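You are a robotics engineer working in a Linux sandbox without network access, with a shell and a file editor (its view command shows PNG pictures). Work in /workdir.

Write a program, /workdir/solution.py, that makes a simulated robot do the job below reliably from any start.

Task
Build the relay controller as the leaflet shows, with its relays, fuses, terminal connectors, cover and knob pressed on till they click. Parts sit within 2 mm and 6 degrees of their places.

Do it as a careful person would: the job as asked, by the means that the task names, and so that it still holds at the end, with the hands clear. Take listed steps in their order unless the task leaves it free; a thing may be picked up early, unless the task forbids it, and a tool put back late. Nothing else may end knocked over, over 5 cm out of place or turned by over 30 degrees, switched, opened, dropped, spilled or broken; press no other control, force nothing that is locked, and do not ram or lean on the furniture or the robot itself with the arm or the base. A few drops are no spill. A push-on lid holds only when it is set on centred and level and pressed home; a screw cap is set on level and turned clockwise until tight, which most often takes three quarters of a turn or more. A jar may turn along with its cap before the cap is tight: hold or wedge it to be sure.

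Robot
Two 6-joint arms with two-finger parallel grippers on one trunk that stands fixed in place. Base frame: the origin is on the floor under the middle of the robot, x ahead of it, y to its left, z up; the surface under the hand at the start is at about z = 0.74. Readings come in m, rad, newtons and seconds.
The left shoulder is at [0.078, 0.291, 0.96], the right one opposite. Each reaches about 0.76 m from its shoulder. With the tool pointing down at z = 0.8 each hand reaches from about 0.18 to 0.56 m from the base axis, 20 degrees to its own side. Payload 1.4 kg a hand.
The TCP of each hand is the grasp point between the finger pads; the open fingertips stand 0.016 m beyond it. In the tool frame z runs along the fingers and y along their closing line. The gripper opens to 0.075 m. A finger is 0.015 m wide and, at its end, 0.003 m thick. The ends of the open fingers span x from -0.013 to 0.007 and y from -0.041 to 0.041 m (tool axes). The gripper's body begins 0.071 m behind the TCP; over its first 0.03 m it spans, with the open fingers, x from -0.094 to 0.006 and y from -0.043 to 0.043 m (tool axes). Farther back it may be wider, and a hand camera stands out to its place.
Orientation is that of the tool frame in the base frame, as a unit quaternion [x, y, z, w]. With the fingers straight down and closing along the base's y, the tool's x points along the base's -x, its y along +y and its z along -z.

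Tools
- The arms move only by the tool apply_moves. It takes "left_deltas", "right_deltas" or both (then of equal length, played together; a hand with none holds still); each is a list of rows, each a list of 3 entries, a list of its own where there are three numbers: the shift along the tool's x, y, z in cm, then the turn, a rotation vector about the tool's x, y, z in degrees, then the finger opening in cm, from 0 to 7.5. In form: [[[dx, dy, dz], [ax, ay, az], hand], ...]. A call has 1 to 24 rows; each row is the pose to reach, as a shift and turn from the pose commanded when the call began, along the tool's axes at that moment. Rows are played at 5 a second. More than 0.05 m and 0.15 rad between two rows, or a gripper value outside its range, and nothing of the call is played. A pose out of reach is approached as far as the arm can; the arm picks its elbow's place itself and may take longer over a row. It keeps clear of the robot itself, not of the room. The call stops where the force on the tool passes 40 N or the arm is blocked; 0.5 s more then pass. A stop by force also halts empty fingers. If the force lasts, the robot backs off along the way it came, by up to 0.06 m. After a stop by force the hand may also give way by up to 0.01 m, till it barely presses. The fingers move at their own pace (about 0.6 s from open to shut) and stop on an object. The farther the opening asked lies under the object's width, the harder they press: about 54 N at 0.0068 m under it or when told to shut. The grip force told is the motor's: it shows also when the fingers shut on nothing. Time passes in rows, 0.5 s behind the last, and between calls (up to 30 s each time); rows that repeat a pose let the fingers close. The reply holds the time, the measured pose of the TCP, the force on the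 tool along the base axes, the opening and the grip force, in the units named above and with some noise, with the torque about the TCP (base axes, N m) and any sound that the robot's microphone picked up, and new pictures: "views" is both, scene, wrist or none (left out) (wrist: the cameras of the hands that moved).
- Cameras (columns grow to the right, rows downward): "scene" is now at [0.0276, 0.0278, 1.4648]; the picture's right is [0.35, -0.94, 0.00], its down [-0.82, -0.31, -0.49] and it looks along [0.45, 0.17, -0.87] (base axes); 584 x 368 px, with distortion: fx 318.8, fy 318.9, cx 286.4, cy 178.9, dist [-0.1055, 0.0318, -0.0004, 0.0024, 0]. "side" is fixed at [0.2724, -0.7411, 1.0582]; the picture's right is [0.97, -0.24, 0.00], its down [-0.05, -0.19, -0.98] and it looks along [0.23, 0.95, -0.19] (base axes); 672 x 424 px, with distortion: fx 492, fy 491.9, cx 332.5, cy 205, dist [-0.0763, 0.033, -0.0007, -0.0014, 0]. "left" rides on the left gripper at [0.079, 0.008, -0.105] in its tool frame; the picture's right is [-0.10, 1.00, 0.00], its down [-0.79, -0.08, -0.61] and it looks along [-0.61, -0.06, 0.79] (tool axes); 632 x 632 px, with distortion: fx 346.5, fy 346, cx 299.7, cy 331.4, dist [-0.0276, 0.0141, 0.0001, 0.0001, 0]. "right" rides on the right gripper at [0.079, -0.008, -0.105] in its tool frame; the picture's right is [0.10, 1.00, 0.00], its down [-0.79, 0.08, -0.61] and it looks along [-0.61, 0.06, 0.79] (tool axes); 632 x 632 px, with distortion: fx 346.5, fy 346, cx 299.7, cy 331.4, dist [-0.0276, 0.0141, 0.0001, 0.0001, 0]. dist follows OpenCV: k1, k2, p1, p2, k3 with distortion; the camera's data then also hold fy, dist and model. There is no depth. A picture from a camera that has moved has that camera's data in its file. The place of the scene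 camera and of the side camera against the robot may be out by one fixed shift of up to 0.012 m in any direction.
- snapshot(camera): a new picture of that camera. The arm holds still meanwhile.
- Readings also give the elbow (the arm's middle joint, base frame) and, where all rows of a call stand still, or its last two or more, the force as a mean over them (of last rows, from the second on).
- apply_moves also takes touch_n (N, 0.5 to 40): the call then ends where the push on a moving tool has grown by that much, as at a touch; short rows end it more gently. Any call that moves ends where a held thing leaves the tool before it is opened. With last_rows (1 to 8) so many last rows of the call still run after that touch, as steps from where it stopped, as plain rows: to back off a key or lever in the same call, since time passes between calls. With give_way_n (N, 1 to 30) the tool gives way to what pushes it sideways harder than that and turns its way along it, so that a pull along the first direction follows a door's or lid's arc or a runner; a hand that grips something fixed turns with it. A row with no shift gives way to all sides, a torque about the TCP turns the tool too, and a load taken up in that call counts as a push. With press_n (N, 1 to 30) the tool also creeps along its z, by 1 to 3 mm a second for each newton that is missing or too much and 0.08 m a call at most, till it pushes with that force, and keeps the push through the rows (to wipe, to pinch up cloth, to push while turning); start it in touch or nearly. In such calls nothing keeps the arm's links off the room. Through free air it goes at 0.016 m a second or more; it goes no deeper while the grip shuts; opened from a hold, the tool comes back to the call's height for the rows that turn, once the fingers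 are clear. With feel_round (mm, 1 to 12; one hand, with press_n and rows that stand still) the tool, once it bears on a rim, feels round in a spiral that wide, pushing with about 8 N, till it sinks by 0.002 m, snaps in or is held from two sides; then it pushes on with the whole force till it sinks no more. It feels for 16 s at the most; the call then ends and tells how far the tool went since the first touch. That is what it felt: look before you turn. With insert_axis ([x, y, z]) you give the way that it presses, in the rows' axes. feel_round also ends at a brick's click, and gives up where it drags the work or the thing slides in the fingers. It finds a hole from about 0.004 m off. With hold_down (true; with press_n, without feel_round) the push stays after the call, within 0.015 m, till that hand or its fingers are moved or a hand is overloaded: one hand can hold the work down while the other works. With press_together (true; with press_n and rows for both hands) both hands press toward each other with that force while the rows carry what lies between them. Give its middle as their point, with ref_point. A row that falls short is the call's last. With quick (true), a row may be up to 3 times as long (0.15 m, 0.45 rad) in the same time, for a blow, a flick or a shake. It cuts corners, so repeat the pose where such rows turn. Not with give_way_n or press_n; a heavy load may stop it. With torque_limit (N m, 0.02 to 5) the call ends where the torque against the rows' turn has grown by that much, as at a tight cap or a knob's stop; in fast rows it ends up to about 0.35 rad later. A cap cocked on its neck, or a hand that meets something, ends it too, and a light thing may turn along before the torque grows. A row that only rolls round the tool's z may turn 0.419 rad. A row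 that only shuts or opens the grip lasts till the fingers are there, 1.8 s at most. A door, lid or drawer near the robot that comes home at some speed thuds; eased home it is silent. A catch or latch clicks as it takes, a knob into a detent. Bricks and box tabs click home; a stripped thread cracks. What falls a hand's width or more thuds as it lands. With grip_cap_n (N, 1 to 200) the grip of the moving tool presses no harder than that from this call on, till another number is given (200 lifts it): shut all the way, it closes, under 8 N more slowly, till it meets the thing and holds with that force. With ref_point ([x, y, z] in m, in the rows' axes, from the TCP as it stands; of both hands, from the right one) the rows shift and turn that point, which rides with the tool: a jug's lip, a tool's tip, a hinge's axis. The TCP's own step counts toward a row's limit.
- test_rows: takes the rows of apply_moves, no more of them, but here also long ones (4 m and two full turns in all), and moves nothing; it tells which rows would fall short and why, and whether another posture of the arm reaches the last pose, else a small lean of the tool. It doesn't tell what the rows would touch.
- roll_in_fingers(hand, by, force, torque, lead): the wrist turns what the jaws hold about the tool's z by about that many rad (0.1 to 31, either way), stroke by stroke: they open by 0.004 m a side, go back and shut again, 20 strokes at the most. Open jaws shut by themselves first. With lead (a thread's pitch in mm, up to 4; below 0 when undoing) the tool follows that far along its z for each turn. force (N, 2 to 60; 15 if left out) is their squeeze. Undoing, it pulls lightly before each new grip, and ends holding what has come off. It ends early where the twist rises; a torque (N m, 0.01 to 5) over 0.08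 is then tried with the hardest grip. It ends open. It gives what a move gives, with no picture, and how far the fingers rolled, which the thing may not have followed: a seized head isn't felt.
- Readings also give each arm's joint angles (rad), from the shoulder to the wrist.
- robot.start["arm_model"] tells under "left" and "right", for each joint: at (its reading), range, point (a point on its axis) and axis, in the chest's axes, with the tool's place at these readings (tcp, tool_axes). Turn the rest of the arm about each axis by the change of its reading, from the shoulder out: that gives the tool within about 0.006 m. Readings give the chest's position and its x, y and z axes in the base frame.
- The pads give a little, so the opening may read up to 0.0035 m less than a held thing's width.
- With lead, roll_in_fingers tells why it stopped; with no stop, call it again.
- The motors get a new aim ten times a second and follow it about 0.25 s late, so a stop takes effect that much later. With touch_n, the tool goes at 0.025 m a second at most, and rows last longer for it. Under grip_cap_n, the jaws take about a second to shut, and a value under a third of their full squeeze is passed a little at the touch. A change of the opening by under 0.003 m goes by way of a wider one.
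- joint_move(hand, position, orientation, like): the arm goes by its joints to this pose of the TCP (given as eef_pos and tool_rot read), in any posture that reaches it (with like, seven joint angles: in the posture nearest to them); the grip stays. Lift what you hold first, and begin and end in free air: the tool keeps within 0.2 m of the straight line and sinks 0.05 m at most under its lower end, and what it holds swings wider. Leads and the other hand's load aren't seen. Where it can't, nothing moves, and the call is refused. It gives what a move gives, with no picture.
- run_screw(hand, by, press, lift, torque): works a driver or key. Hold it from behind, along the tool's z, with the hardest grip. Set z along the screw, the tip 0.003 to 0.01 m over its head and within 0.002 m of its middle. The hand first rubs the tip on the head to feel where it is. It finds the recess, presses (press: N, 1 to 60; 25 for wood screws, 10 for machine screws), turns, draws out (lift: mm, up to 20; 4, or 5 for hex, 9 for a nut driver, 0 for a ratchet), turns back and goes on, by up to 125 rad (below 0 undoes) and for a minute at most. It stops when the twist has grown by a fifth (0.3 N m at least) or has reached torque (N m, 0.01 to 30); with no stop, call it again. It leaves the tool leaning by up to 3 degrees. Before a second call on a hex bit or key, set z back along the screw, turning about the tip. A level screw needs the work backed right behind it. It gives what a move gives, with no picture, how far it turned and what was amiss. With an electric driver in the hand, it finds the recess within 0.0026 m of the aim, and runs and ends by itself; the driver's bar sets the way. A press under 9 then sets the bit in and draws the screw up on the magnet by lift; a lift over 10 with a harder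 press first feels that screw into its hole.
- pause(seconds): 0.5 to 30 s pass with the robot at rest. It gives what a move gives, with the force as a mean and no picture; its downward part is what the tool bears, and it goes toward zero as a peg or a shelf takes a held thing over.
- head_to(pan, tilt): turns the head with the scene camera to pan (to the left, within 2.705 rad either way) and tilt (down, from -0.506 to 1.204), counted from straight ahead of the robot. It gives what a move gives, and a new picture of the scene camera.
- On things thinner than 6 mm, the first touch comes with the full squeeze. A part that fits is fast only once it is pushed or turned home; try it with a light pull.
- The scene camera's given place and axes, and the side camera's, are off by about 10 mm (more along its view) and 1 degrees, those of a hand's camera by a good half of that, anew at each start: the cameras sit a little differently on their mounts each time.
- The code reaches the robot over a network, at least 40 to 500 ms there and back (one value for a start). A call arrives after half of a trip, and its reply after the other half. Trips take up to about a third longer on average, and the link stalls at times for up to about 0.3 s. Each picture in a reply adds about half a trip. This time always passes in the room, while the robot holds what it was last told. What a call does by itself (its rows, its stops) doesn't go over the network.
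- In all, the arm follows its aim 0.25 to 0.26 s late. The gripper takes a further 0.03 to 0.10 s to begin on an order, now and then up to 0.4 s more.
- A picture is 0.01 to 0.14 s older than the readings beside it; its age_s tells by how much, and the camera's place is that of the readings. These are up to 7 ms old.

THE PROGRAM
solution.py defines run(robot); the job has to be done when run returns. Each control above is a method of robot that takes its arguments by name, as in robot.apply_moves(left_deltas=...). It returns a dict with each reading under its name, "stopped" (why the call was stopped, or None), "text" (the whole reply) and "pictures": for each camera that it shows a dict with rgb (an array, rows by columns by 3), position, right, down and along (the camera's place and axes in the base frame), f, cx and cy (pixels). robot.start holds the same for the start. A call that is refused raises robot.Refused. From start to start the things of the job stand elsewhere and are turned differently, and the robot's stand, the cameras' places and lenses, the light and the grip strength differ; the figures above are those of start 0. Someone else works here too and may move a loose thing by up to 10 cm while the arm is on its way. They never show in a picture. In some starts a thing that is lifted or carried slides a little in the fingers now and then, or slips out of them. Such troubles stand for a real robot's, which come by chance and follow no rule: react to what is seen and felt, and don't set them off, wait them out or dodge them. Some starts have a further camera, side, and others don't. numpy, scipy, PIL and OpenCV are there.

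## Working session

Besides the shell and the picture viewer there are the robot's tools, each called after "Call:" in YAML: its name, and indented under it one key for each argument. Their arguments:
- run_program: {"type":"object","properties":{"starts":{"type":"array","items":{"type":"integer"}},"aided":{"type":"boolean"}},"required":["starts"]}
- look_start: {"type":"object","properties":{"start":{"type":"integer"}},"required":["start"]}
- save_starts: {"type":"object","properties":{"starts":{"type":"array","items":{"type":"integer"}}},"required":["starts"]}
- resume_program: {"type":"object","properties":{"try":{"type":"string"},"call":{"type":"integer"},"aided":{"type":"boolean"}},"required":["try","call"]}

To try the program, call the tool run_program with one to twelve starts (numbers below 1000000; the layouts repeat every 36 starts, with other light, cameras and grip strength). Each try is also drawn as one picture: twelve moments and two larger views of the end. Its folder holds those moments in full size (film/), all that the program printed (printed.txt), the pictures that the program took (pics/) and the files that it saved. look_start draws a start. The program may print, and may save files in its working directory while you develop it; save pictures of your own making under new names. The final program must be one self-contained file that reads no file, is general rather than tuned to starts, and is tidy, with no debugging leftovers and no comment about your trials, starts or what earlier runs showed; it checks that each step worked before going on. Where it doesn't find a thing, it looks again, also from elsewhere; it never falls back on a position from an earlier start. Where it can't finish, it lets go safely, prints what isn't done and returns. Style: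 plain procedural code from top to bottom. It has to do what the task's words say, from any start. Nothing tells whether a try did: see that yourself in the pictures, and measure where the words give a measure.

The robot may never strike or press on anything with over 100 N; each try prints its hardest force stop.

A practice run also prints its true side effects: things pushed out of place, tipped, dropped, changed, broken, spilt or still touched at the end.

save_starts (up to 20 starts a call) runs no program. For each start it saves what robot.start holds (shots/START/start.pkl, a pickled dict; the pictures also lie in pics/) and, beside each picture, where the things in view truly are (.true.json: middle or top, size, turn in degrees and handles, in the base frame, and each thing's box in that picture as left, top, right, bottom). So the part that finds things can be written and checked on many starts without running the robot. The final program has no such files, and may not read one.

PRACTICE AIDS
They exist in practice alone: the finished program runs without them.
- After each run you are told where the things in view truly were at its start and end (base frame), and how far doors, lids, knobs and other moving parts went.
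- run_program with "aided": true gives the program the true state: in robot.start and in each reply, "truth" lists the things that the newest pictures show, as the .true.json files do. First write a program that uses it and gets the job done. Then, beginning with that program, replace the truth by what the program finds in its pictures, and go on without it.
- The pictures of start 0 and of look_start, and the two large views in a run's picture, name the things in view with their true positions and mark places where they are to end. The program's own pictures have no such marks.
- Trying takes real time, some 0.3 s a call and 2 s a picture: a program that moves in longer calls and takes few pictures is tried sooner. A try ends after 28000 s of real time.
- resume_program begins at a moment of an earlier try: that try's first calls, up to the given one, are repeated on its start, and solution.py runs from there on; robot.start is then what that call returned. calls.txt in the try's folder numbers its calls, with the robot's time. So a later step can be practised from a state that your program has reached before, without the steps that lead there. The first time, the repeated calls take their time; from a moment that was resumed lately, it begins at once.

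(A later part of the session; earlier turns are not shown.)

View /workdir/lay_a.png

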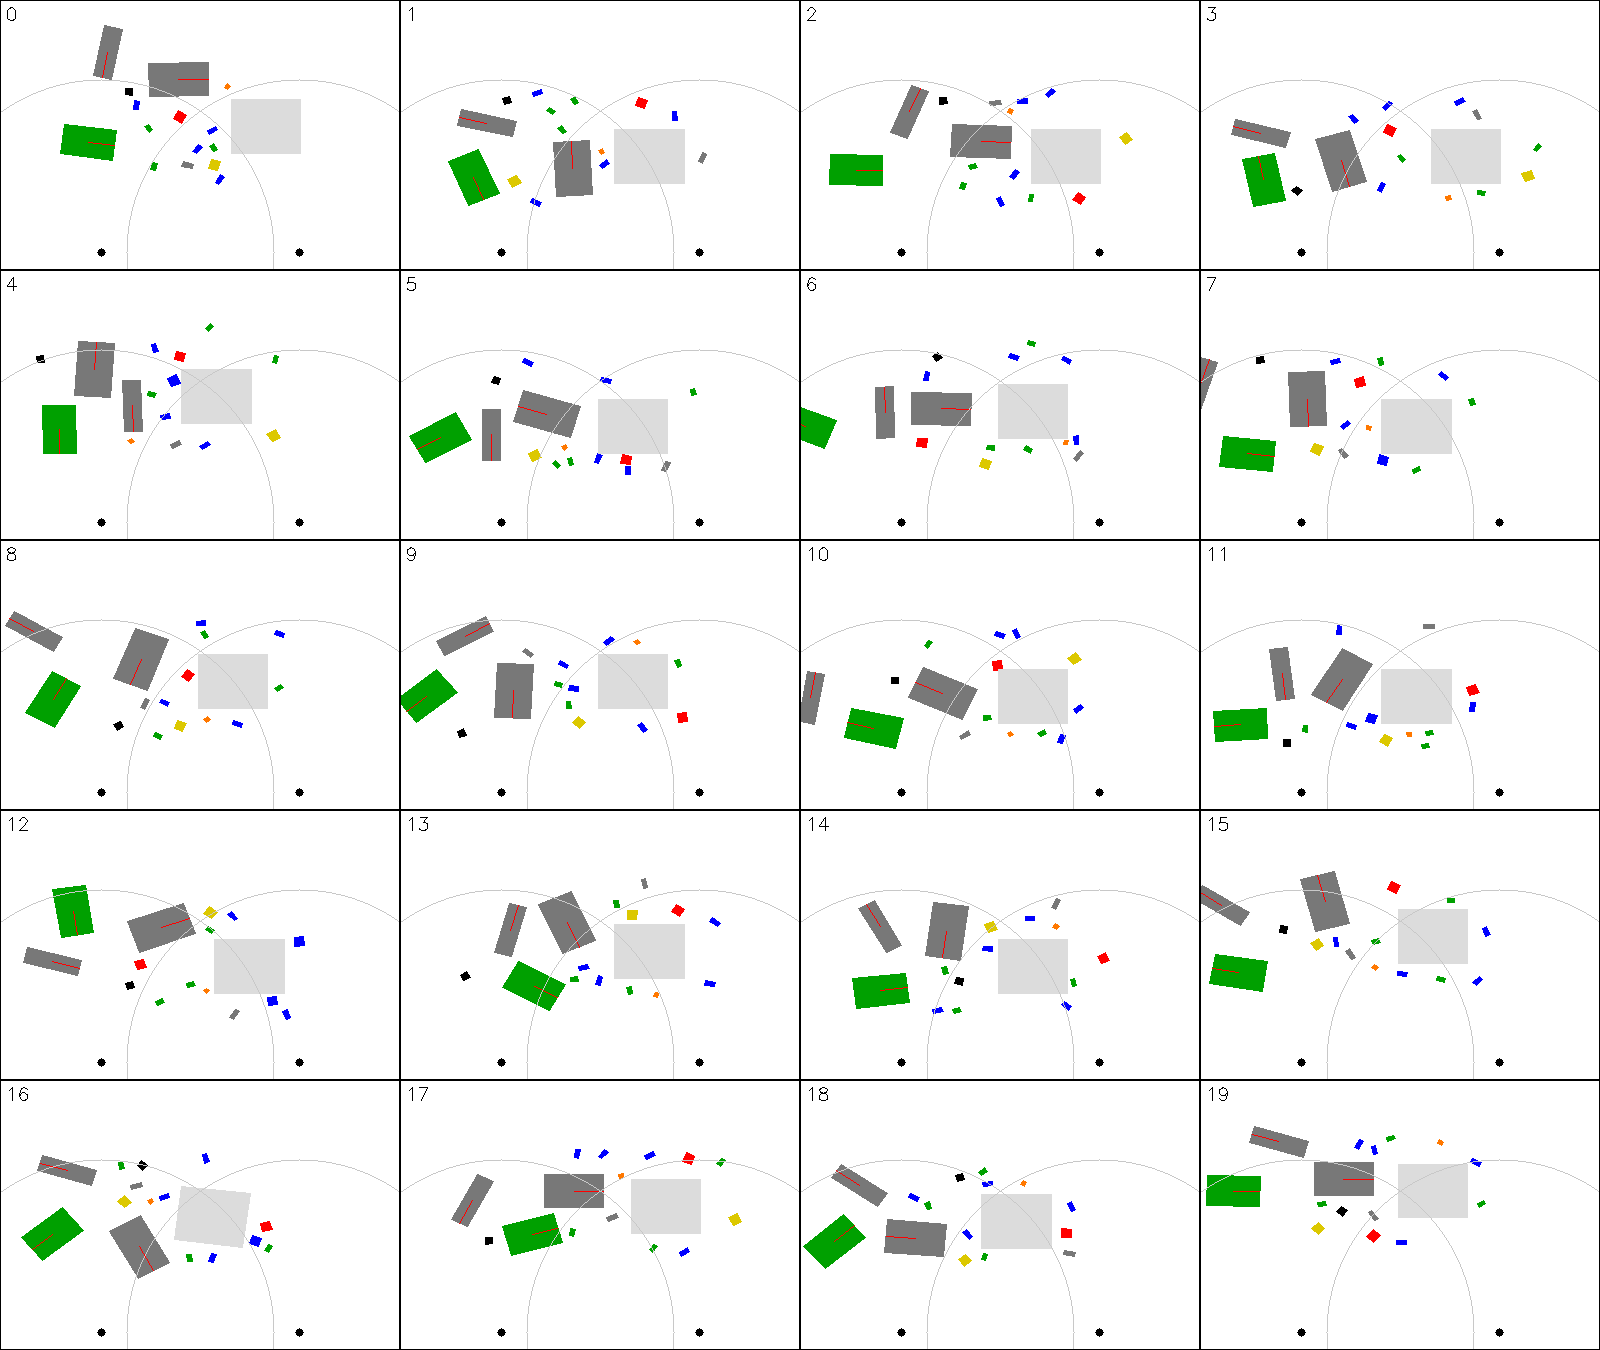

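View /workdir/lay_b.png

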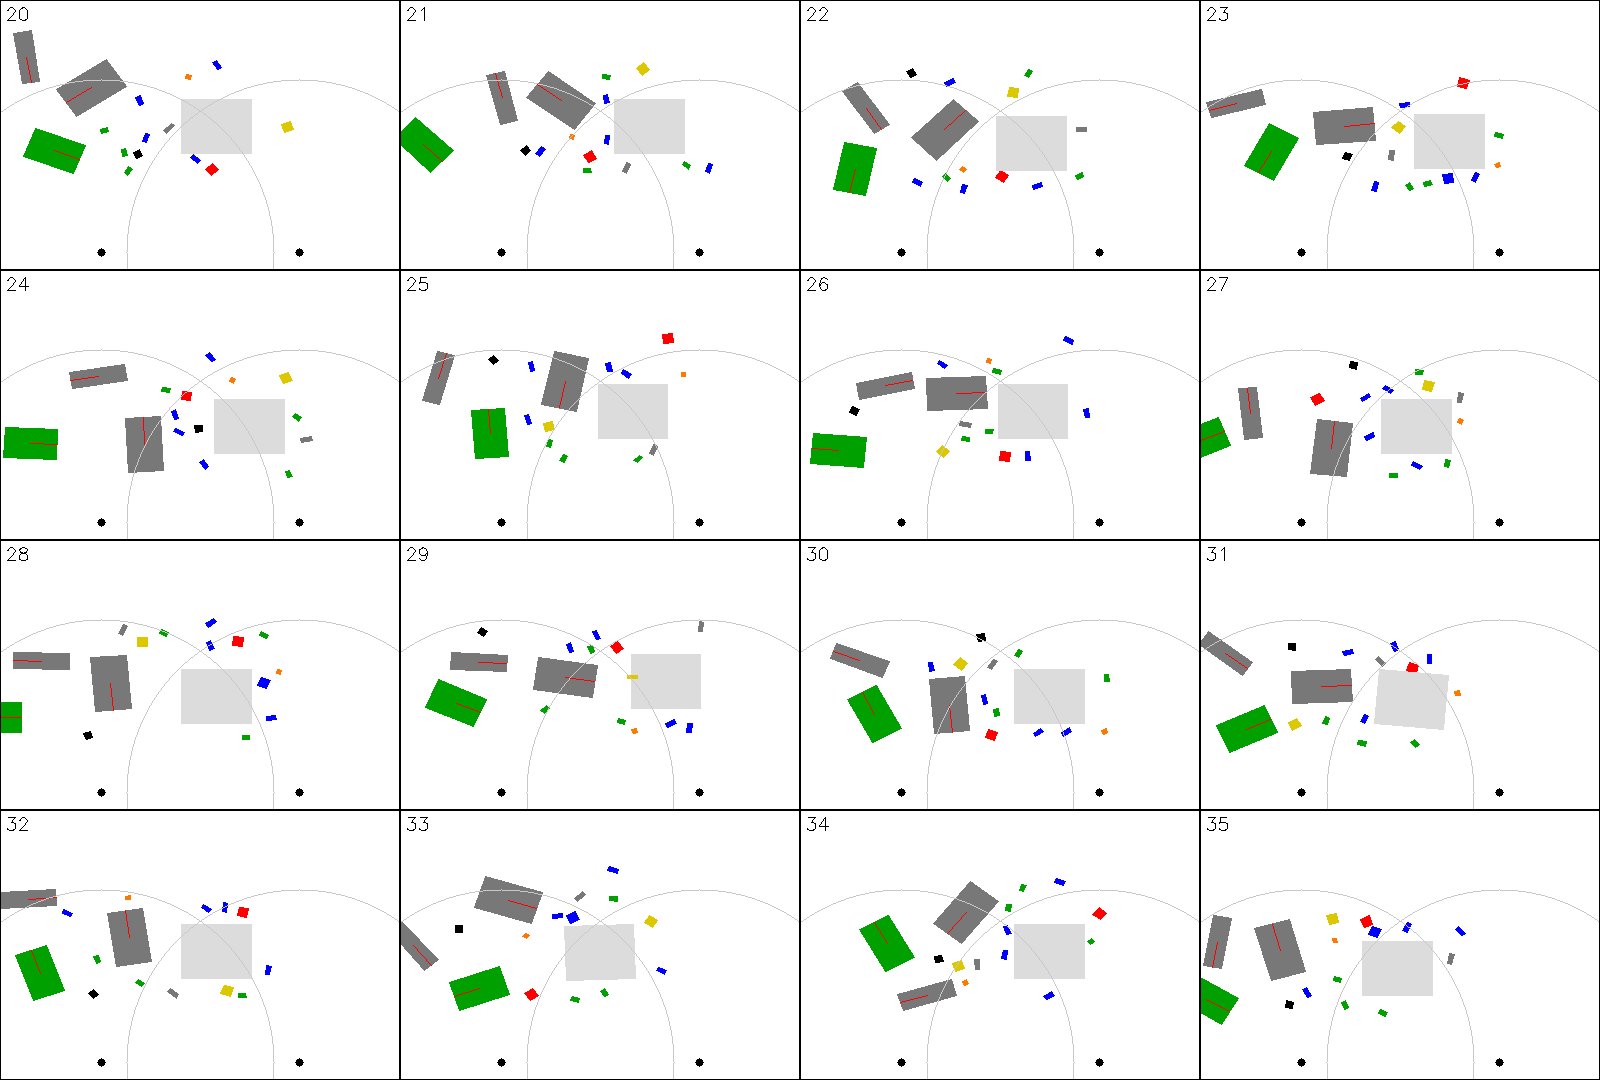

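```bash
cd /workdir; cat > solution.py <<'E'
import numpy as np, os, sys, time
from scipy.spatial.transform import Rotation as Rot
def ori(yaw,pitch=0):
    return Rot.from_euler('z',yaw,degrees=True)*Rot.from_euler('y',-pitch,degrees=True)*Rot.from_quat([0,1,0,0])
def run(robot):
    print(os.getcwd(), os.listdir('.'), sys.version, os.cpu_count())
    print([a for a in dir(robot) if not a.startswith('_')])
    print(robot.start.get('truth'))
    def go(hand,p,yaw,pitch):
        try:
            r=robot.joint_move(hand=hand,position=list(p),orientation=list(ori(yaw,pitch).as_quat()))
            print(r['text'])
            r=robot.snapshot(camera=hand)
            print(r['text'], list(r))
        except robot.Refused as e:
            print('refused',e)
    go('left',[0.35,0.40,0.95],0,0)
    go('right',[0.60,-0.05,1.0],10,45)
    go('right',[0.68,-0.05,1.02],10,50)
    go('right',[0.68,0.03,1.02],20,50)
    go('right',[0.68,-0.03,0.95],20,50)
    go('right',[0.30,-0.35,0.95],0,0)
    robot.head_to(pan=0.1,tilt=0.9)
    go('left',[0.46,0.338,0.88],0,-20)
    go('left',[0.46,0.338,0.84],0,-30)
    go('left',[0.42,0.338,0.84],0,0)
    go('left',[0.42,0.338,0.9],0,0)
    go('left',[0.62,0.1,0.88],-20,0)
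E
```

```text
(no output)
```

Call:
run_program:
  starts: [0]
  aided: true

```text
start 0: the program ran to its end; ended at 12 s after 17 calls; force stops 0; side effects: none; picture: runs/004_start0/film.png
truly, at the start (base frame, m): grey controller housing middle [0.635, 0.064, 0.751], turned -89.0 degrees; green controller board middle [0.426, 0.338, 0.768], turned -98.0 degrees; blue plug-in relay middle [0.549, 0.192, 0.756], turned 84.0 degrees; blue plug-in relay middle [0.466, -0.038, 0.756], turned -150.0 degrees; blue plug-in relay middle [0.403, 0.007, 0.756], turned -129.0 degrees; blue plug-in relay middle [0.301, -0.06, 0.756], turned 55.0 degrees; yellow blade fuse middle [0.35, -0.044, 0.744], turned 165.0 degrees; red blade fuse middle [0.51, 0.061, 0.744], turned 147.0 degrees; green terminal connector middle [0.345, 0.139, 0.752], turned -16.0 degrees; green terminal connector middle [0.407, -0.041, 0.752], turned 36.0 degrees; green terminal connector middle [0.472, 0.156, 0.752], turned 38.0 degrees; orange terminal connector middle [0.611, -0.083, 0.752], turned -130.0 degrees; grey terminal connector middle [0.349, 0.037, 0.752], turned -105.0 degrees; grey controller cover middle [0.725, 0.279, 0.758], turned 169.0 degrees; black knob middle [0.594, 0.215, 0.748], turned 177.0 degrees; white parts tray middle [0.48, -0.2, 0.746], turned -90.0 degrees
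truly, at the end (base frame, m): grey controller housing middle [0.635, 0.064, 0.751], turned -89.0 degrees; green controller board middle [0.426, 0.338, 0.768], turned -98.0 degrees; blue plug-in relay middle [0.549, 0.192, 0.756], turned 84.0 degrees; blue plug-in relay middle [0.466, -0.038, 0.756], turned -150.0 degrees; blue plug-in relay middle [0.403, 0.007, 0.756], turned -129.0 degrees; blue plug-in relay middle [0.301, -0.06, 0.756], turned 55.0 degrees; yellow blade fuse middle [0.35, -0.044, 0.744], turned 165.0 degrees; red blade fuse middle [0.51, 0.061, 0.744], turned 147.0 degrees; green terminal connector middle [0.345, 0.139, 0.752], turned -16.0 degrees; green terminal connector middle [0.407, -0.041, 0.752], turned 36.0 degrees; green terminal connector middle [0.472, 0.156, 0.752], turned 38.0 degrees; orange terminal connector middle [0.611, -0.083, 0.752], turned -130.0 degrees; grey terminal connector middle [0.349, 0.037, 0.752], turned -105.0 degrees; grey controller cover middle [0.725, 0.279, 0.758], turned 169.0 degrees; black knob middle [0.594, 0.215, 0.748], turned 177.0 degrees; white parts tray middle [0.48, -0.2, 0.746], turned -90.0 degrees
t_tool_rot: [-0.003, 1.0, 0.006, 0.0]
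left_force: [-0.2, 0.0, 0.2]
left_torque: [0.04, 0.0, 0.03]
left_finger_gap: 0.0748
left_grasp_force: 0.1
left_joint angles: [-0.291, 0.291, 0.0, 1.606, 1.239, 1.583, -0.286]
left_elbow: [0.1509, 0.3256, 1.2113]
right_eef_pos: [0.3007, -0.351, 0.9494]
right_tool_rot: [-0.001, 1.0, -0.004, -0.002]
right_force: [2.9, -0.6, 1.2]
right_torque: [-0.01, 0.05, -0.02]
right_finger_gap: 0.0749
right_grasp_force: 0.1
right_joint angles: [-0.173, 0.075, 0.0, 1.869, 1.199, 1.578, -0.175]
right_elbow: [0.0968, -0.307, 1.2238]
chest position: [0.0001, -0.0001, 0.9601]
chest axes: [[1.0, -0.0001, 0.0], [0.0001, 1.0, 0.0], [0.0, 0.0, 1.0]]
head pan, tilt: [0.36, 1.065]
taken ['stopped', 'text', 'taken', 'truth', 'pictures']
refused it found no way there; nothing moved
refused it found no way there; nothing moved
clock: 10.1
left_eef_pos: [0.4179, 0.3386, 0.8385]
left_tool_rot: [0.001, 1.0, 0.003, -0.005]
left_force: [-2.7, 0.3, 0.1]
left_torque: [0.01, 0.03, -0.01]
left_finger_gap: 0.0748
left_grasp_force: 0.0
left_joint angles: [-0.093, 0.618, 0.0, 1.585, 0.948, 1.578, -0.094]
left_elbow: [0.2311, 0.316, 1.1746]
right_eef_pos: [0.3004, -0.3511, 0.9493]
right_tool_rot: [0.0, 1.0, -0.004, -0.003]
right_force: [1.2, 0.6, -0.2]
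right_torque: [-0.01, 0.03, -0.01]
right_finger_gap: 0.0749
right_grasp_force: 0.1
right_joint angles: [-0.173, 0.075, 0.0, 1.869, 1.201, 1.58, -0.175]
right_elbow: [0.0968, -0.307, 1.2238]
chest position: [0.0001, -0.0001, 0.9601]
chest axes: [[1.0, 0.0, 0.0], [0.0, 1.0, 0.0], [0.0, 0.0, 1.0]]
head pan, tilt: [0.101, 0.902]
taken ['stopped', 'text', 'taken', 'truth', 'pictures']
clock: 11.6
left_eef_pos: [0.4192, 0.3398, 0.8974]
left_tool_rot: [0.0, 1.0, 0.004, -0.003]
left_force: [1.5, -0.3, -0.2]
left_torque: [0.02, -0.07, 0.0]
left_finger_gap: 0.0748
left_grasp_force: 0.1
left_joint angles: [-0.094, 0.553, 0.0, 1.447, 1.147, 1.578, -0.096]
left_elbow: [0.2169, 0.3174, 1.1834]
right_eef_pos: [0.3004, -0.3508, 0.9493]
right_tool_rot: [-0.001, 1.0, -0.004, -0.003]
right_force: [1.4, 0.8, 0.2]
right_torque: [-0.02, 0.04, -0.03]
right_finger_gap: 0.0749
right_grasp_force: 0.1
right_joint angles: [-0.173, 0.075, 0.0, 1.869, 1.201, 1.58, -0.173]
right_elbow: [0.0968, -0.307, 1.2238]
chest position: [0.0001, -0.0001, 0.9601]
chest axes: [[1.0, 0.0, 0.0], [0.0, 1.0, 0.0], [0.0, 0.0, 1.0]]
head pan, tilt: [0.101, 0.902]
taken ['stopped', 'text', 'taken', 'truth', 'pictures']
refused it found no way there; nothing moved
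```

```bash
cd /workdir/runs/004_start0; ls . pics; cat calls.txt | cut -c1-200; head -c 900 printed.txt; grep -n -E "refused|taken" printed.txt
```

```text
.:
calls.txt
film
film.png
pics
printed.txt
solution.py

pics:
000_left.json
000_left.png
000_right.json
000_right.png
000_scene.json
000_scene.png
000_side.json
000_side.png
002_left.json
002_left.png
004_right.json
004_right.png
010_right.json
010_right.png
011_scene.json
011_scene.png
015_left.json
015_left.png
017_left.json
017_left.png
1 1.4 s joint_move
2 1.6 s snapshot
3 3.4 s joint_move
4 3.7 s snapshot
5 6.4 s joint_move
6 6.6 s snapshot
7 8.2 s head_to
8 10.1 s joint_move
9 10.4 s snapshot
10 11.6 s joint_move
11 11.9 s snapshot
/workdir/runs/004_start0 ['.link', 'solution.py', 'printed.txt', 'pics'] 3.13.15 (main, Aug  5 2026, 12:25:43) [GCC 15.3.0] 2
['Refused', 'start']
[{'name': 'grey controller housing', 'centre': [0.635, 0.064, 0.751], 'size': [0.18, 0.108, 0.022], 'yaw': -89.0, 'tilt': 0, 'foot_top_z': [0.74, 0.762]}, {'name': 'green controller board', 'centre': [0.426, 0.338, 0.768], 'size': [0.16, 0.1, 0.056], 'yaw': -98.0, 'tilt': 0, 'foot_top_z': [0.74, 0.796]}, {'name': 'blue plug-in relay', 'centre': [0.549, 0.192, 0.756], 'size': [0.014, 0.029, 0.032], 'yaw': 84.0, 'tilt': 0, 'foot_top_z': [0.74, 0.772]}, {'name': 'blue plug-in relay', 'centre': [0.466, -0.038, 0.756], 'size': [0.014, 0.029, 0.032], 'yaw': -150.0, 'tilt': 0, 'foot_top_z': [0.74, 0.772]}, {'name': 'blue plug-in relay', 'centre': [0.403, 0.007, 0.756], 'size': [0.014, 0.029, 0.032], 'yaw': -129.0, 'tilt': 0, 'foot_top_z': [0.74, 0.7724:taken ['stopped', 'text', 'taken', 'truth', 'pictures']
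45:taken ['stopped', 'text', 'taken', 'truth', 'pictures']
46:refused it found no way there; nothing moved
47:refused it found no way there; nothing moved
48:refused it found no way there; nothing moved
69:taken ['stopped', 'text', 'taken', 'truth', 'pictures']
70:refused it found no way there; nothing moved
71:refused it found no way there; nothing moved
92:taken ['stopped', 'text', 'taken', 'truth', 'pictures']
113:taken ['stopped', 'text', 'taken', 'truth', 'pictures']
114:refused it found no way there; nothing moved
```

View /workdir/runs/004_start0/pics/004_right.png

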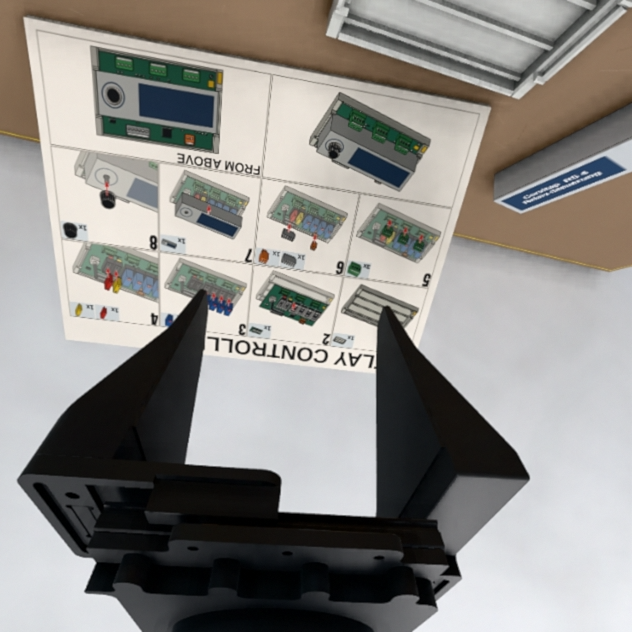

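View /workdir/runs/004_start0/pics/015_left.png

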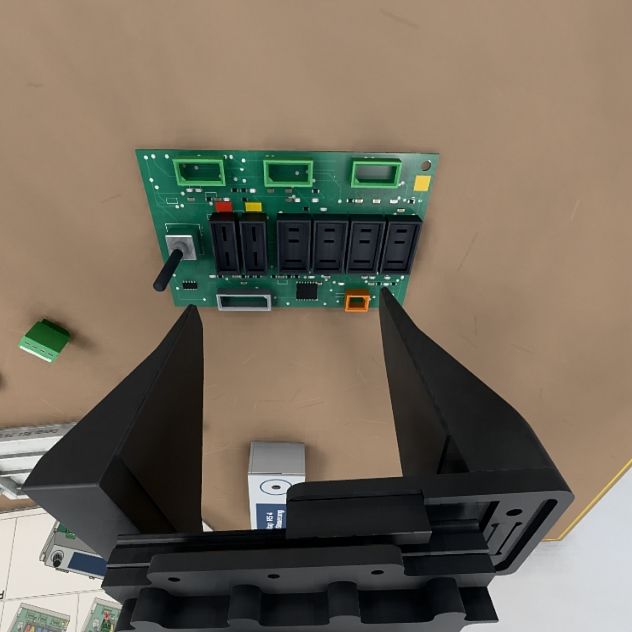

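View /workdir/runs/004_start0/pics/011_scene.png

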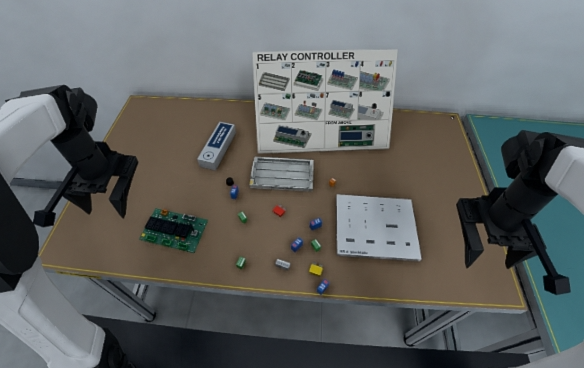

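```bash
cd /workdir; cat > tools/z.py <<'E'
import sys,cv2
# z.py img x0 y0 x1 y1 scale [rot] -> v.png
a=sys.argv; im=cv2.imread(a[1]); x0,y0,x1,y1=map(int,a[2:6]); s=float(a[6])
im=cv2.resize(im[y0:y1,x0:x1],None,fx=s,fy=s,interpolation=cv2.INTER_CUBIC)
if len(a)>7 and a[7]=='r': im=im[::-1,::-1]
cv2.imwrite(a[8] if len(a)>8 else '/workdir/v.png',im)
E
python3 tools/z.py runs/004_start0/pics/015_left.png 125 135 450 325 4.5 n v2.png; python3 tools/z.py runs/004_start0/pics/004_right.png 20 10 500 380 3 r v.png
python3 -c "
import pickle,cv2,numpy as np
ims=[]
for s in range(36):
    st=pickle.load(open(f'shots/{s}/start.pkl','rb'))
    P=st['pictures']
    if s<12: print(s,[(n,p['rgb'].shape[:2],p['f'],p['cx'],p['cy'],round(p['dist'][0],3)) for n,p in P.items() if n!='right'],P['scene']['position'],st['chest position'])
    ims.append(cv2.resize(P['left']['rgb'][:,:,::-1],(200,200),interpolation=cv2.INTER_AREA))
cv2.imwrite('v3.png',np.vstack([np.hstack(ims[i:i+9]) for i in range(0,36,9)]))
"
```

```text
0 [('scene', (368, 584), 318.8, 286.4, 178.9, np.float64(-0.106)), ('left', (632, 632), 346.5, 299.7, 331.4, np.float64(-0.028)), ('side', (424, 672), 492.0, 332.5, 205.0, np.float64(-0.076))] [0.0276 0.0278 1.4648] [0.0001, -0.0001, 0.9601]
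1 [('scene', (368, 584), 303.1, 286.4, 178.9, np.float64(-0.106)), ('left', (632, 632), 346.5, 299.7, 331.4, np.float64(-0.028)), ('side', (424, 672), 510.7, 332.5, 205.0, np.float64(-0.076))] [0.0304 0.0126 1.4637] [0.0, 0.0001, 0.96]
2 [('scene', (368, 584), 262.9, 286.4, 178.9, np.float64(-0.106)), ('left', (632, 632), 346.5, 299.7, 331.4, np.float64(-0.028)), ('side', (424, 672), 531.5, 332.5, 205.0, np.float64(-0.076))] [0.0255 0.0073 1.4592] [-0.0001, 0.0001, 0.96]
3 [('scene', (368, 584), 299.1, 286.4, 178.9, np.float64(-0.106)), ('left', (632, 632), 346.5, 299.7, 331.4, np.float64(-0.028)), ('side', (424, 672), 533.2, 332.5, 205.0, np.float64(-0.076))] [0.0278 0.0103 1.4613] [0.0001, 0.0003, 0.9601]
4 [('scene', (368, 584), 318.9, 286.4, 178.9, np.float64(-0.106)), ('left', (632, 632), 346.5, 299.7, 331.4, np.float64(-0.028)), ('side', (424, 672), 507.4, 332.5, 205.0, np.float64(-0.076))] [0.0338 0.0179 1.4676] [0.0001, 0.0001, 0.9601]
5 [('scene', (368, 584), 331.8, 286.4, 178.9, np.float64(-0.106)), ('left', (632, 632), 346.5, 299.7, 331.4, np.float64(-0.028)), ('side', (424, 672), 542.5, 332.5, 205.0, np.float64(-0.076))] [0.0225 0.026  1.4603] [0.0001, -0.0003, 0.9599]
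6 [('scene', (368, 584), 250.9, 286.4, 178.9, np.float64(-0.106)), ('left', (632, 632), 346.5, 299.7, 331.4, np.float64(-0.028)), ('side', (424, 672), 542.5, 332.5, 205.0, np.float64(-0.076))] [0.0258 0.0017 1.4592] [0.0001, -0.0001, 0.9599]
7 [('scene', (368, 584), 325.0, 286.4, 178.9, np.float64(-0.106)), ('left', (632, 632), 346.5, 299.7, 331.4, np.float64(-0.028)), ('side', (424, 672), 518.8, 332.5, 205.0, np.float64(-0.076))] [0.0378 0.0202 1.4719] [0.0, 0.0003, 0.9601]
8 [('scene', (368, 584), 262.9, 286.4, 178.9, np.float64(-0.106)), ('left', (632, 632), 346.5, 299.7, 331.4, np.float64(-0.028)), ('side', (424, 672), 525.9, 332.5, 205.0, np.float64(-0.076))] [0.0303 0.0188 1.4647] [0.0001, -0.0001, 0.9599]
9 [('scene', (368, 584), 247.8, 286.4, 178.9, np.float64(-0.106)), ('left', (632, 632), 346.5, 299.7, 331.4, np.float64(-0.028)), ('side', (424, 672), 542.5, 332.5, 205.0, np.float64(-0.076))] [0.0318 0.0098 1.4644] [-0.0, 0.0, 0.9599]
10 [('scene', (368, 584), 280.0, 286.4, 178.9, np.float64(-0.106)), ('left', (632, 632), 346.5, 299.7, 331.4, np.float64(-0.028)), ('side', (424, 672), 508.5, 332.5, 205.0, np.float64(-0.076))] [0.0252 0.0211 1.461 ] [-0.0001, -0.0, 0.9599]
11 [('scene', (368, 584), 338.2, 286.4, 178.9, np.float64(-0.106)), ('left', (632, 632), 346.5, 299.7, 331.4, np.float64(-0.028)), ('side', (424, 672), 542.5, 332.5, 205.0, np.float64(-0.076))] [0.0212 0.0297 1.4605] [0.0001, 0.0, 0.9601]
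```

View /workdir/v.png

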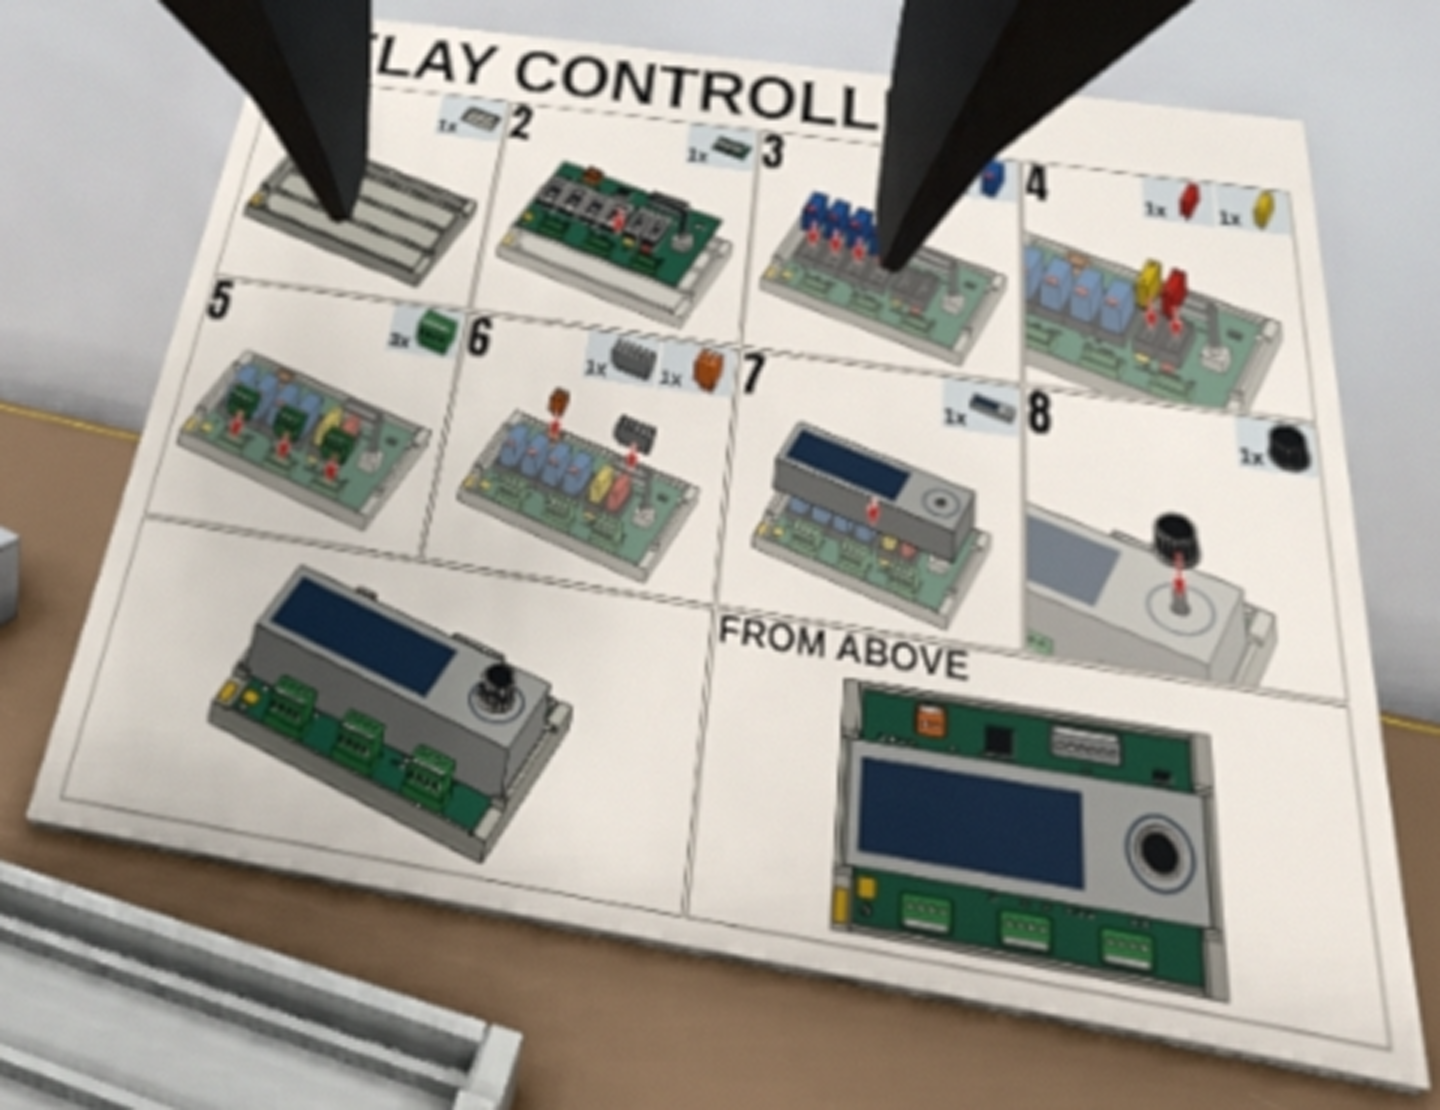

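View /workdir/v2.png

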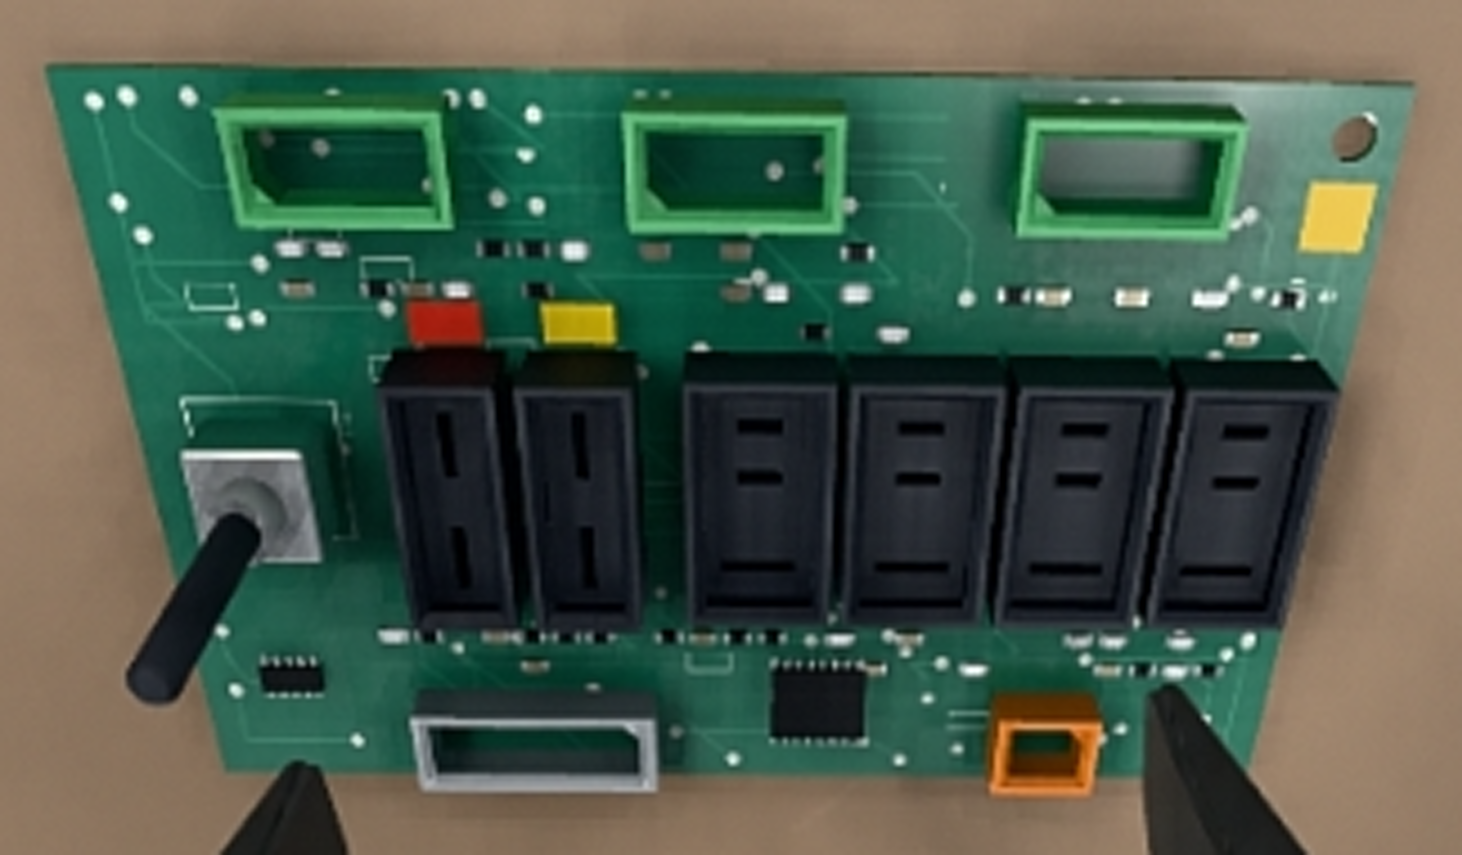

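View /workdir/v3.png

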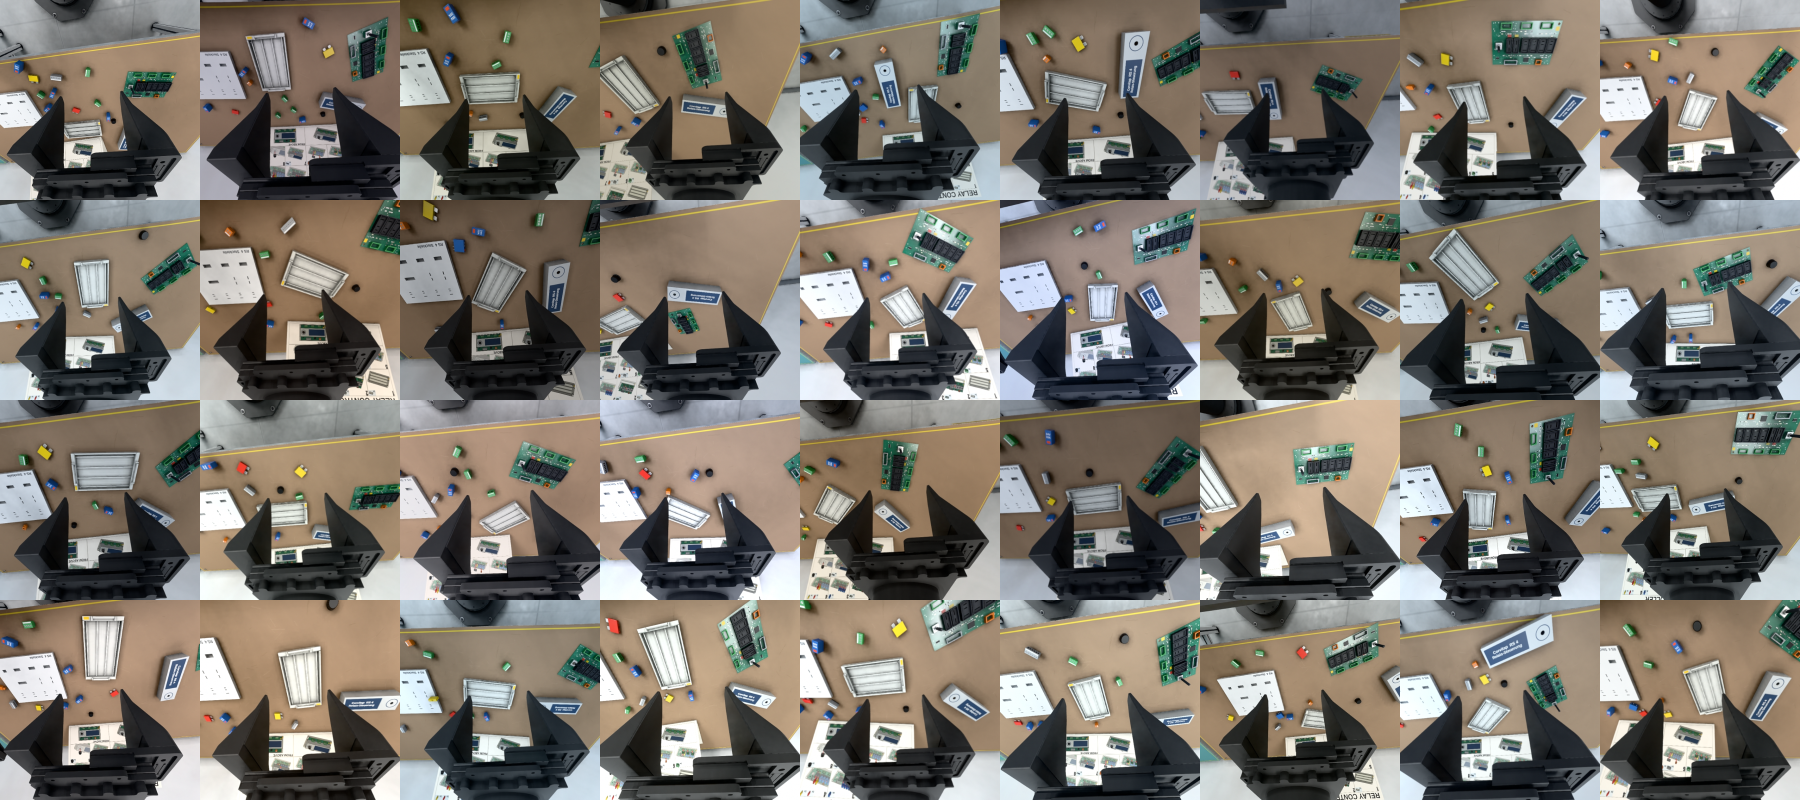

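```bash
cd /workdir; mkdir -p dev; cat > dev/kin.py <<'E'
import numpy as np, pickle
from scipy.spatial.transform import Rotation as Rot
def rot(ax,deg): return Rot.from_euler(ax,deg,degrees=True).as_matrix()
def frame(R=None,p=(0,0,0)):
    T=np.eye(4)
    if R is not None: T[:3,:3]=R
    T[:3,3]=p
    return T
inv=np.linalg.inv
DOWN=np.diag([-1.,1,-1])
def ori(yaw,pitch=0,roll=0): return rot('z',yaw)@rot('y',-pitch)@rot('x',roll)@DOWN
def tool(r,h): return frame(Rot.from_quat(r[h+'_tool_rot']).as_matrix(),r[h+'_eef_pos'])
def campose(p):
    R=np.array([p['right'],p['down'],p['along']]).T
    return frame(Rot.from_matrix(R).as_matrix(),p['position'])
SIDE={'left':1,'right':-1}
LO=np.array([-2.583,-1.535,0.035,-1.535,0.035,-2.059]);HI=np.array([3.019,2.059,3.054,1.535,3.106,2.059])
L1=0.264;L2=np.hypot(.245,.06);A2=np.arctan2(.06,.245)
def ik(h,T):
    s=SIDE[h];R=T[:3,:3]
    W=T[:3,3]-R@np.array([0.044,0,0.1665])-np.array([0.06,0.3*s,0.96])
    az=np.arctan2(W[1],W[0]);Rl=rot('z',-np.degrees(az))@R
    z=Rl[:,2]
    pit=np.arctan2(z[0],-z[2]); side=np.arcsin(np.clip(z[1],-1,1))
    r=np.hypot(W[0],W[1])-0.02-0.074*np.sin(pit);hh=W[2]+0.074*np.cos(pit)
    d=np.hypot(r,hh);c=(d*d-L1*L1-L2*L2)/(2*L1*L2)
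    if abs(c)>1: return None
    e=np.arccos(c);q2=np.arctan2(r,hh)-np.arctan2(L2*np.sin(e),L1+L2*np.cos(e))
    q3=e+A2;q4=np.pi-pit-q2-q3
    R0=rot('y',-np.degrees(pit))@rot('x',np.degrees(side))
    M=R0.T@Rl@DOWN
    roll=np.arctan2(M[1,0],M[0,0])
    return np.array([-s*az,q2,q3,q4,np.pi/2+s*side,s*roll])
def fk(h,q,frames=False):
    s=SIDE[h];d=np.degrees(q)
    F=[frame(rot('z',-s*d[0]),[0.06,0.3*s,0.96])]
    F.append(F[-1]@frame(rot('y',d[1]),[0.02,0,0]))
    F.append(F[-1]@frame(rot('y',d[2]),[0,0,L1]))
    F.append(F[-1]@frame(rot('y',d[3]-180),[-.06,0,.245]))
    F.append(F[-1]@frame(rot('x',s*(d[4]-90)),[0,0,-.074]))
    F.append(F[-1]@frame(rot('z',s*d[5])))
    T=F[-1]@frame(DOWN,[-0.044,0,-0.1665])
    return (T,F) if frames else T
def margin(h,T):
    q=ik(h,T)
    if q is None: return -1
    return min((q-LO).min(),(HI-q).min(),q[2]-A2-0.15)
def joints(r,h): return np.delete(np.array(r[h+'_joint angles']),2)
if __name__=='__main__':
    for s in range(6):
        st=pickle.load(open(f'/workdir/shots/{s}/start.pkl','rb'))
        for h in SIDE:
            T=tool(st,h);q=joints(st,h)
            print(np.round(ik(h,T)-q,3),np.round((fk(h,q)-T)[:3,3]*1000,1),np.round(Rot.from_matrix(fk(h,q)[:3,:3].T@T[:3,:3]).as_rotvec(degrees=True),2), np.round((inv(T)@campose(st['pictures'][h]))[:3,3],4))
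E
python3 dev/kin.py
```

```text
[ 0.001  0.    -0.001  0.002  0.002  0.001] [ 0.2  0.  -0.2] [-0.12 -0.02  0.  ] [ 0.0793  0.0078 -0.1056]
[-0.001  0.    -0.001  0.001  0.001  0.001] [-0.3  0.2 -0.1] [ 0.04 -0.03  0.12] [ 0.0793 -0.0085 -0.1051]
[ 0.001  0.001 -0.001  0.     0.002 -0.   ] [-0.3 -0.1  0. ] [-0.1  -0.04  0.05] [ 0.0789  0.0082 -0.1057]
[-0.001 -0.001  0.002 -0.002  0.001  0.001] [-0.4  0.4  0.3] [ 0.   -0.07  0.11] [ 0.0799 -0.0075 -0.1056]
[ 0.     0.002 -0.002  0.002  0.001  0.   ] [ 0.  -0.1  0.2] [-0.13  0.06  0.  ] [ 0.0796  0.0077 -0.1055]
[-0.002 -0.001 -0.     0.001 -0.     0.   ] [ 0.1  0.5 -0.3] [-0.01 -0.02  0.12] [ 0.0788 -0.0075 -0.1049]
[ 0.001 -0.001 -0.001  0.001  0.001  0.001] [-0.1  0.2 -0.4] [-0.06 -0.01 -0.  ] [ 0.0788  0.0079 -0.1054]
[ 0.001  0.    -0.002  0.001  0.002  0.001] [-0.2 -0.  -0.2] [ 0.13 -0.05 -0.  ] [ 0.0797 -0.0077 -0.105 ]
[ 0.001 -0.    -0.001 -0.001  0.     0.   ] [-0.2  0.4 -0.1] [-0.   -0.1   0.06] [ 0.0791  0.0081 -0.1054]
[-0.001 -0.001 -0.     0.     0.001  0.001] [-0.3  0.1 -0.5] [-0.03 -0.09  0.11] [ 0.0781 -0.0074 -0.1032]
[ 0.001  0.001 -0.002  0.001 -0.001 -0.001] [-0.1  0.4 -0.2] [0.04 0.01 0.11] [ 0.0792  0.0081 -0.1053]
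[-0.     0.    -0.001  0.001  0.    -0.   ] [ 0.   0.2 -0.1] [ 0.04  0.03 -0.  ] [ 0.0796 -0.0081 -0.1051]
```

```bash
cd /workdir; cat > dev/mv.py <<'E'
from kin import *
class Arm:
    def __init__(s,robot):
        s.robot=robot;s.r=robot.start;s.cmd={h:tool(s.r,h) for h in SIDE};s.gap={h:7.5 for h in SIDE};s.log=[]
    def rows(s,h,poses,gap=None,**kw):
        if gap is not None: s.gap[h]=gap
        for i in range(0,len(poses),24):
            ch=poses[i:i+24];Ti=inv(s.cmd[h])
            rows=[[((Ti@T)[:3,3]*100).tolist(),Rot.from_matrix((Ti@T)[:3,:3]).as_rotvec(degrees=True).tolist(),s.gap[h]] for T in ch]
            s.r=s.robot.apply_moves(**{h+'_deltas':rows},**kw);s.cmd[h]=ch[-1]
            if s.r['stopped']: print('STOP',s.r['stopped']);break
        return s.r
    def go(s,h,T,step=0.04,hold=2,line=False,**kw):
        A=s.cmd[h]
        if line:
            w=Rot.from_matrix(A[:3,:3].T@T[:3,:3]).as_rotvec()
            f=lambda t:frame(A[:3,:3]@Rot.from_rotvec(w*t).as_matrix(),A[:3,3]+(T[:3,3]-A[:3,3])*t)
        else:
            qa,qb=ik(h,A),ik(h,T)
            def f(t):
                X=fk(h,qa+(qb-qa)*t);X[2,3]=max(X[2,3],A[2,3]+(T[2,3]-A[2,3])*t);return X
        n=1
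        while True:
            P=[f(t) for t in np.linspace(0,1,n+1)]
            if all(np.linalg.norm(a[:3,3]-b[:3,3])<step and Rot.from_matrix(a[:3,:3].T@b[:3,:3]).magnitude()<0.14 for a,b in zip(P,P[1:])): break
            n+=1
        return s.rows(h,P[1:-1]+[T]*(1+hold),**kw)
    def snap(s,cam,tag=None):
        p=s.robot.snapshot(camera=cam)
        s.log.append(dict(tag=tag,cam=cam,pic=p['pictures'][cam],r={k:v for k,v in s.r.items() if k not in('pictures','text')},cmd={h:s.cmd[h].copy() for h in SIDE}))
        return p['pictures'][cam]
    def save(s): pickle.dump(s.log,open('log.pkl','wb'))
E
cat > solution.py <<'E'
import sys; sys.path.insert(0,'/workdir/dev')
from mv import *
def run(robot):
    A=Arm(robot);tr=robot.start['truth']
    A.go('right',frame(ori(-30),[0.25,-0.45,0.95]))
    h='left'
    def view(t,yaw,pitch,roll=0,off=(0.03,0,0.05),tag=None):
        R=ori(yaw,pitch,roll);c=np.array(t['centre'])
        T=frame(R,c-R@np.array(off))
        low=min((T@np.array([x,y,z,1]))[2] for x,y,z in[(0,.04,.016),(0,-.04,.016),(-.094,.043,-.071),(-.094,-.043,-.071),(.11,0,-.09)])
        if low<0.805: T[:3,3]-=R@np.array([-.35,0,.93])*(0.805-low)/-(R@np.array([-.35,0,.93]))[2]
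        if margin(h,T)<0.03: return
        if np.linalg.norm(T[:3,3]-A.cmd[h][:3,3])>0.03 or True:
            U=A.cmd[h].copy();U[2,3]+=0.04
            V=T.copy();V[2,3]+=0.04
            if margin(h,U)>0 and margin(h,V)>0: A.go(h,U,hold=0);A.go(h,V,hold=0)
        A.go(h,T,hold=3);A.snap(h,(t['name'],yaw,pitch,roll))
        print(t['name'],yaw,pitch,roll,np.round((tool(A.r,h)-T)[:3,3]*1000,1),A.r['left_force'])
    done=set()
    for t in tr:
        n=t['name']
        key=(n,t['tilt'])
        c=t['centre'];az=np.degrees(np.arctan2(c[1]-.3,c[0]-.06))
        if key in done or np.hypot(c[1]-.3,c[0]-.06)>0.56 or 'tray' in n: continue
        done.add(key)
        big='controller' in n
        for dy,p in ([(0,0),(0,25),(-55,-10),(-110,0),(-110,-25),(55,-10),(110,0),(110,-25),(110,25),(0,-25),(-110,25)] if big else [(0,25),(0,-15),(-105,-15),(-105,25),(105,-15),(105,25)]):
            view(t,az+dy,p,off=(0.035,0,0.07) if big else (0.025,0,0.045))
    A.save()
E
```

```text
(no output)
```

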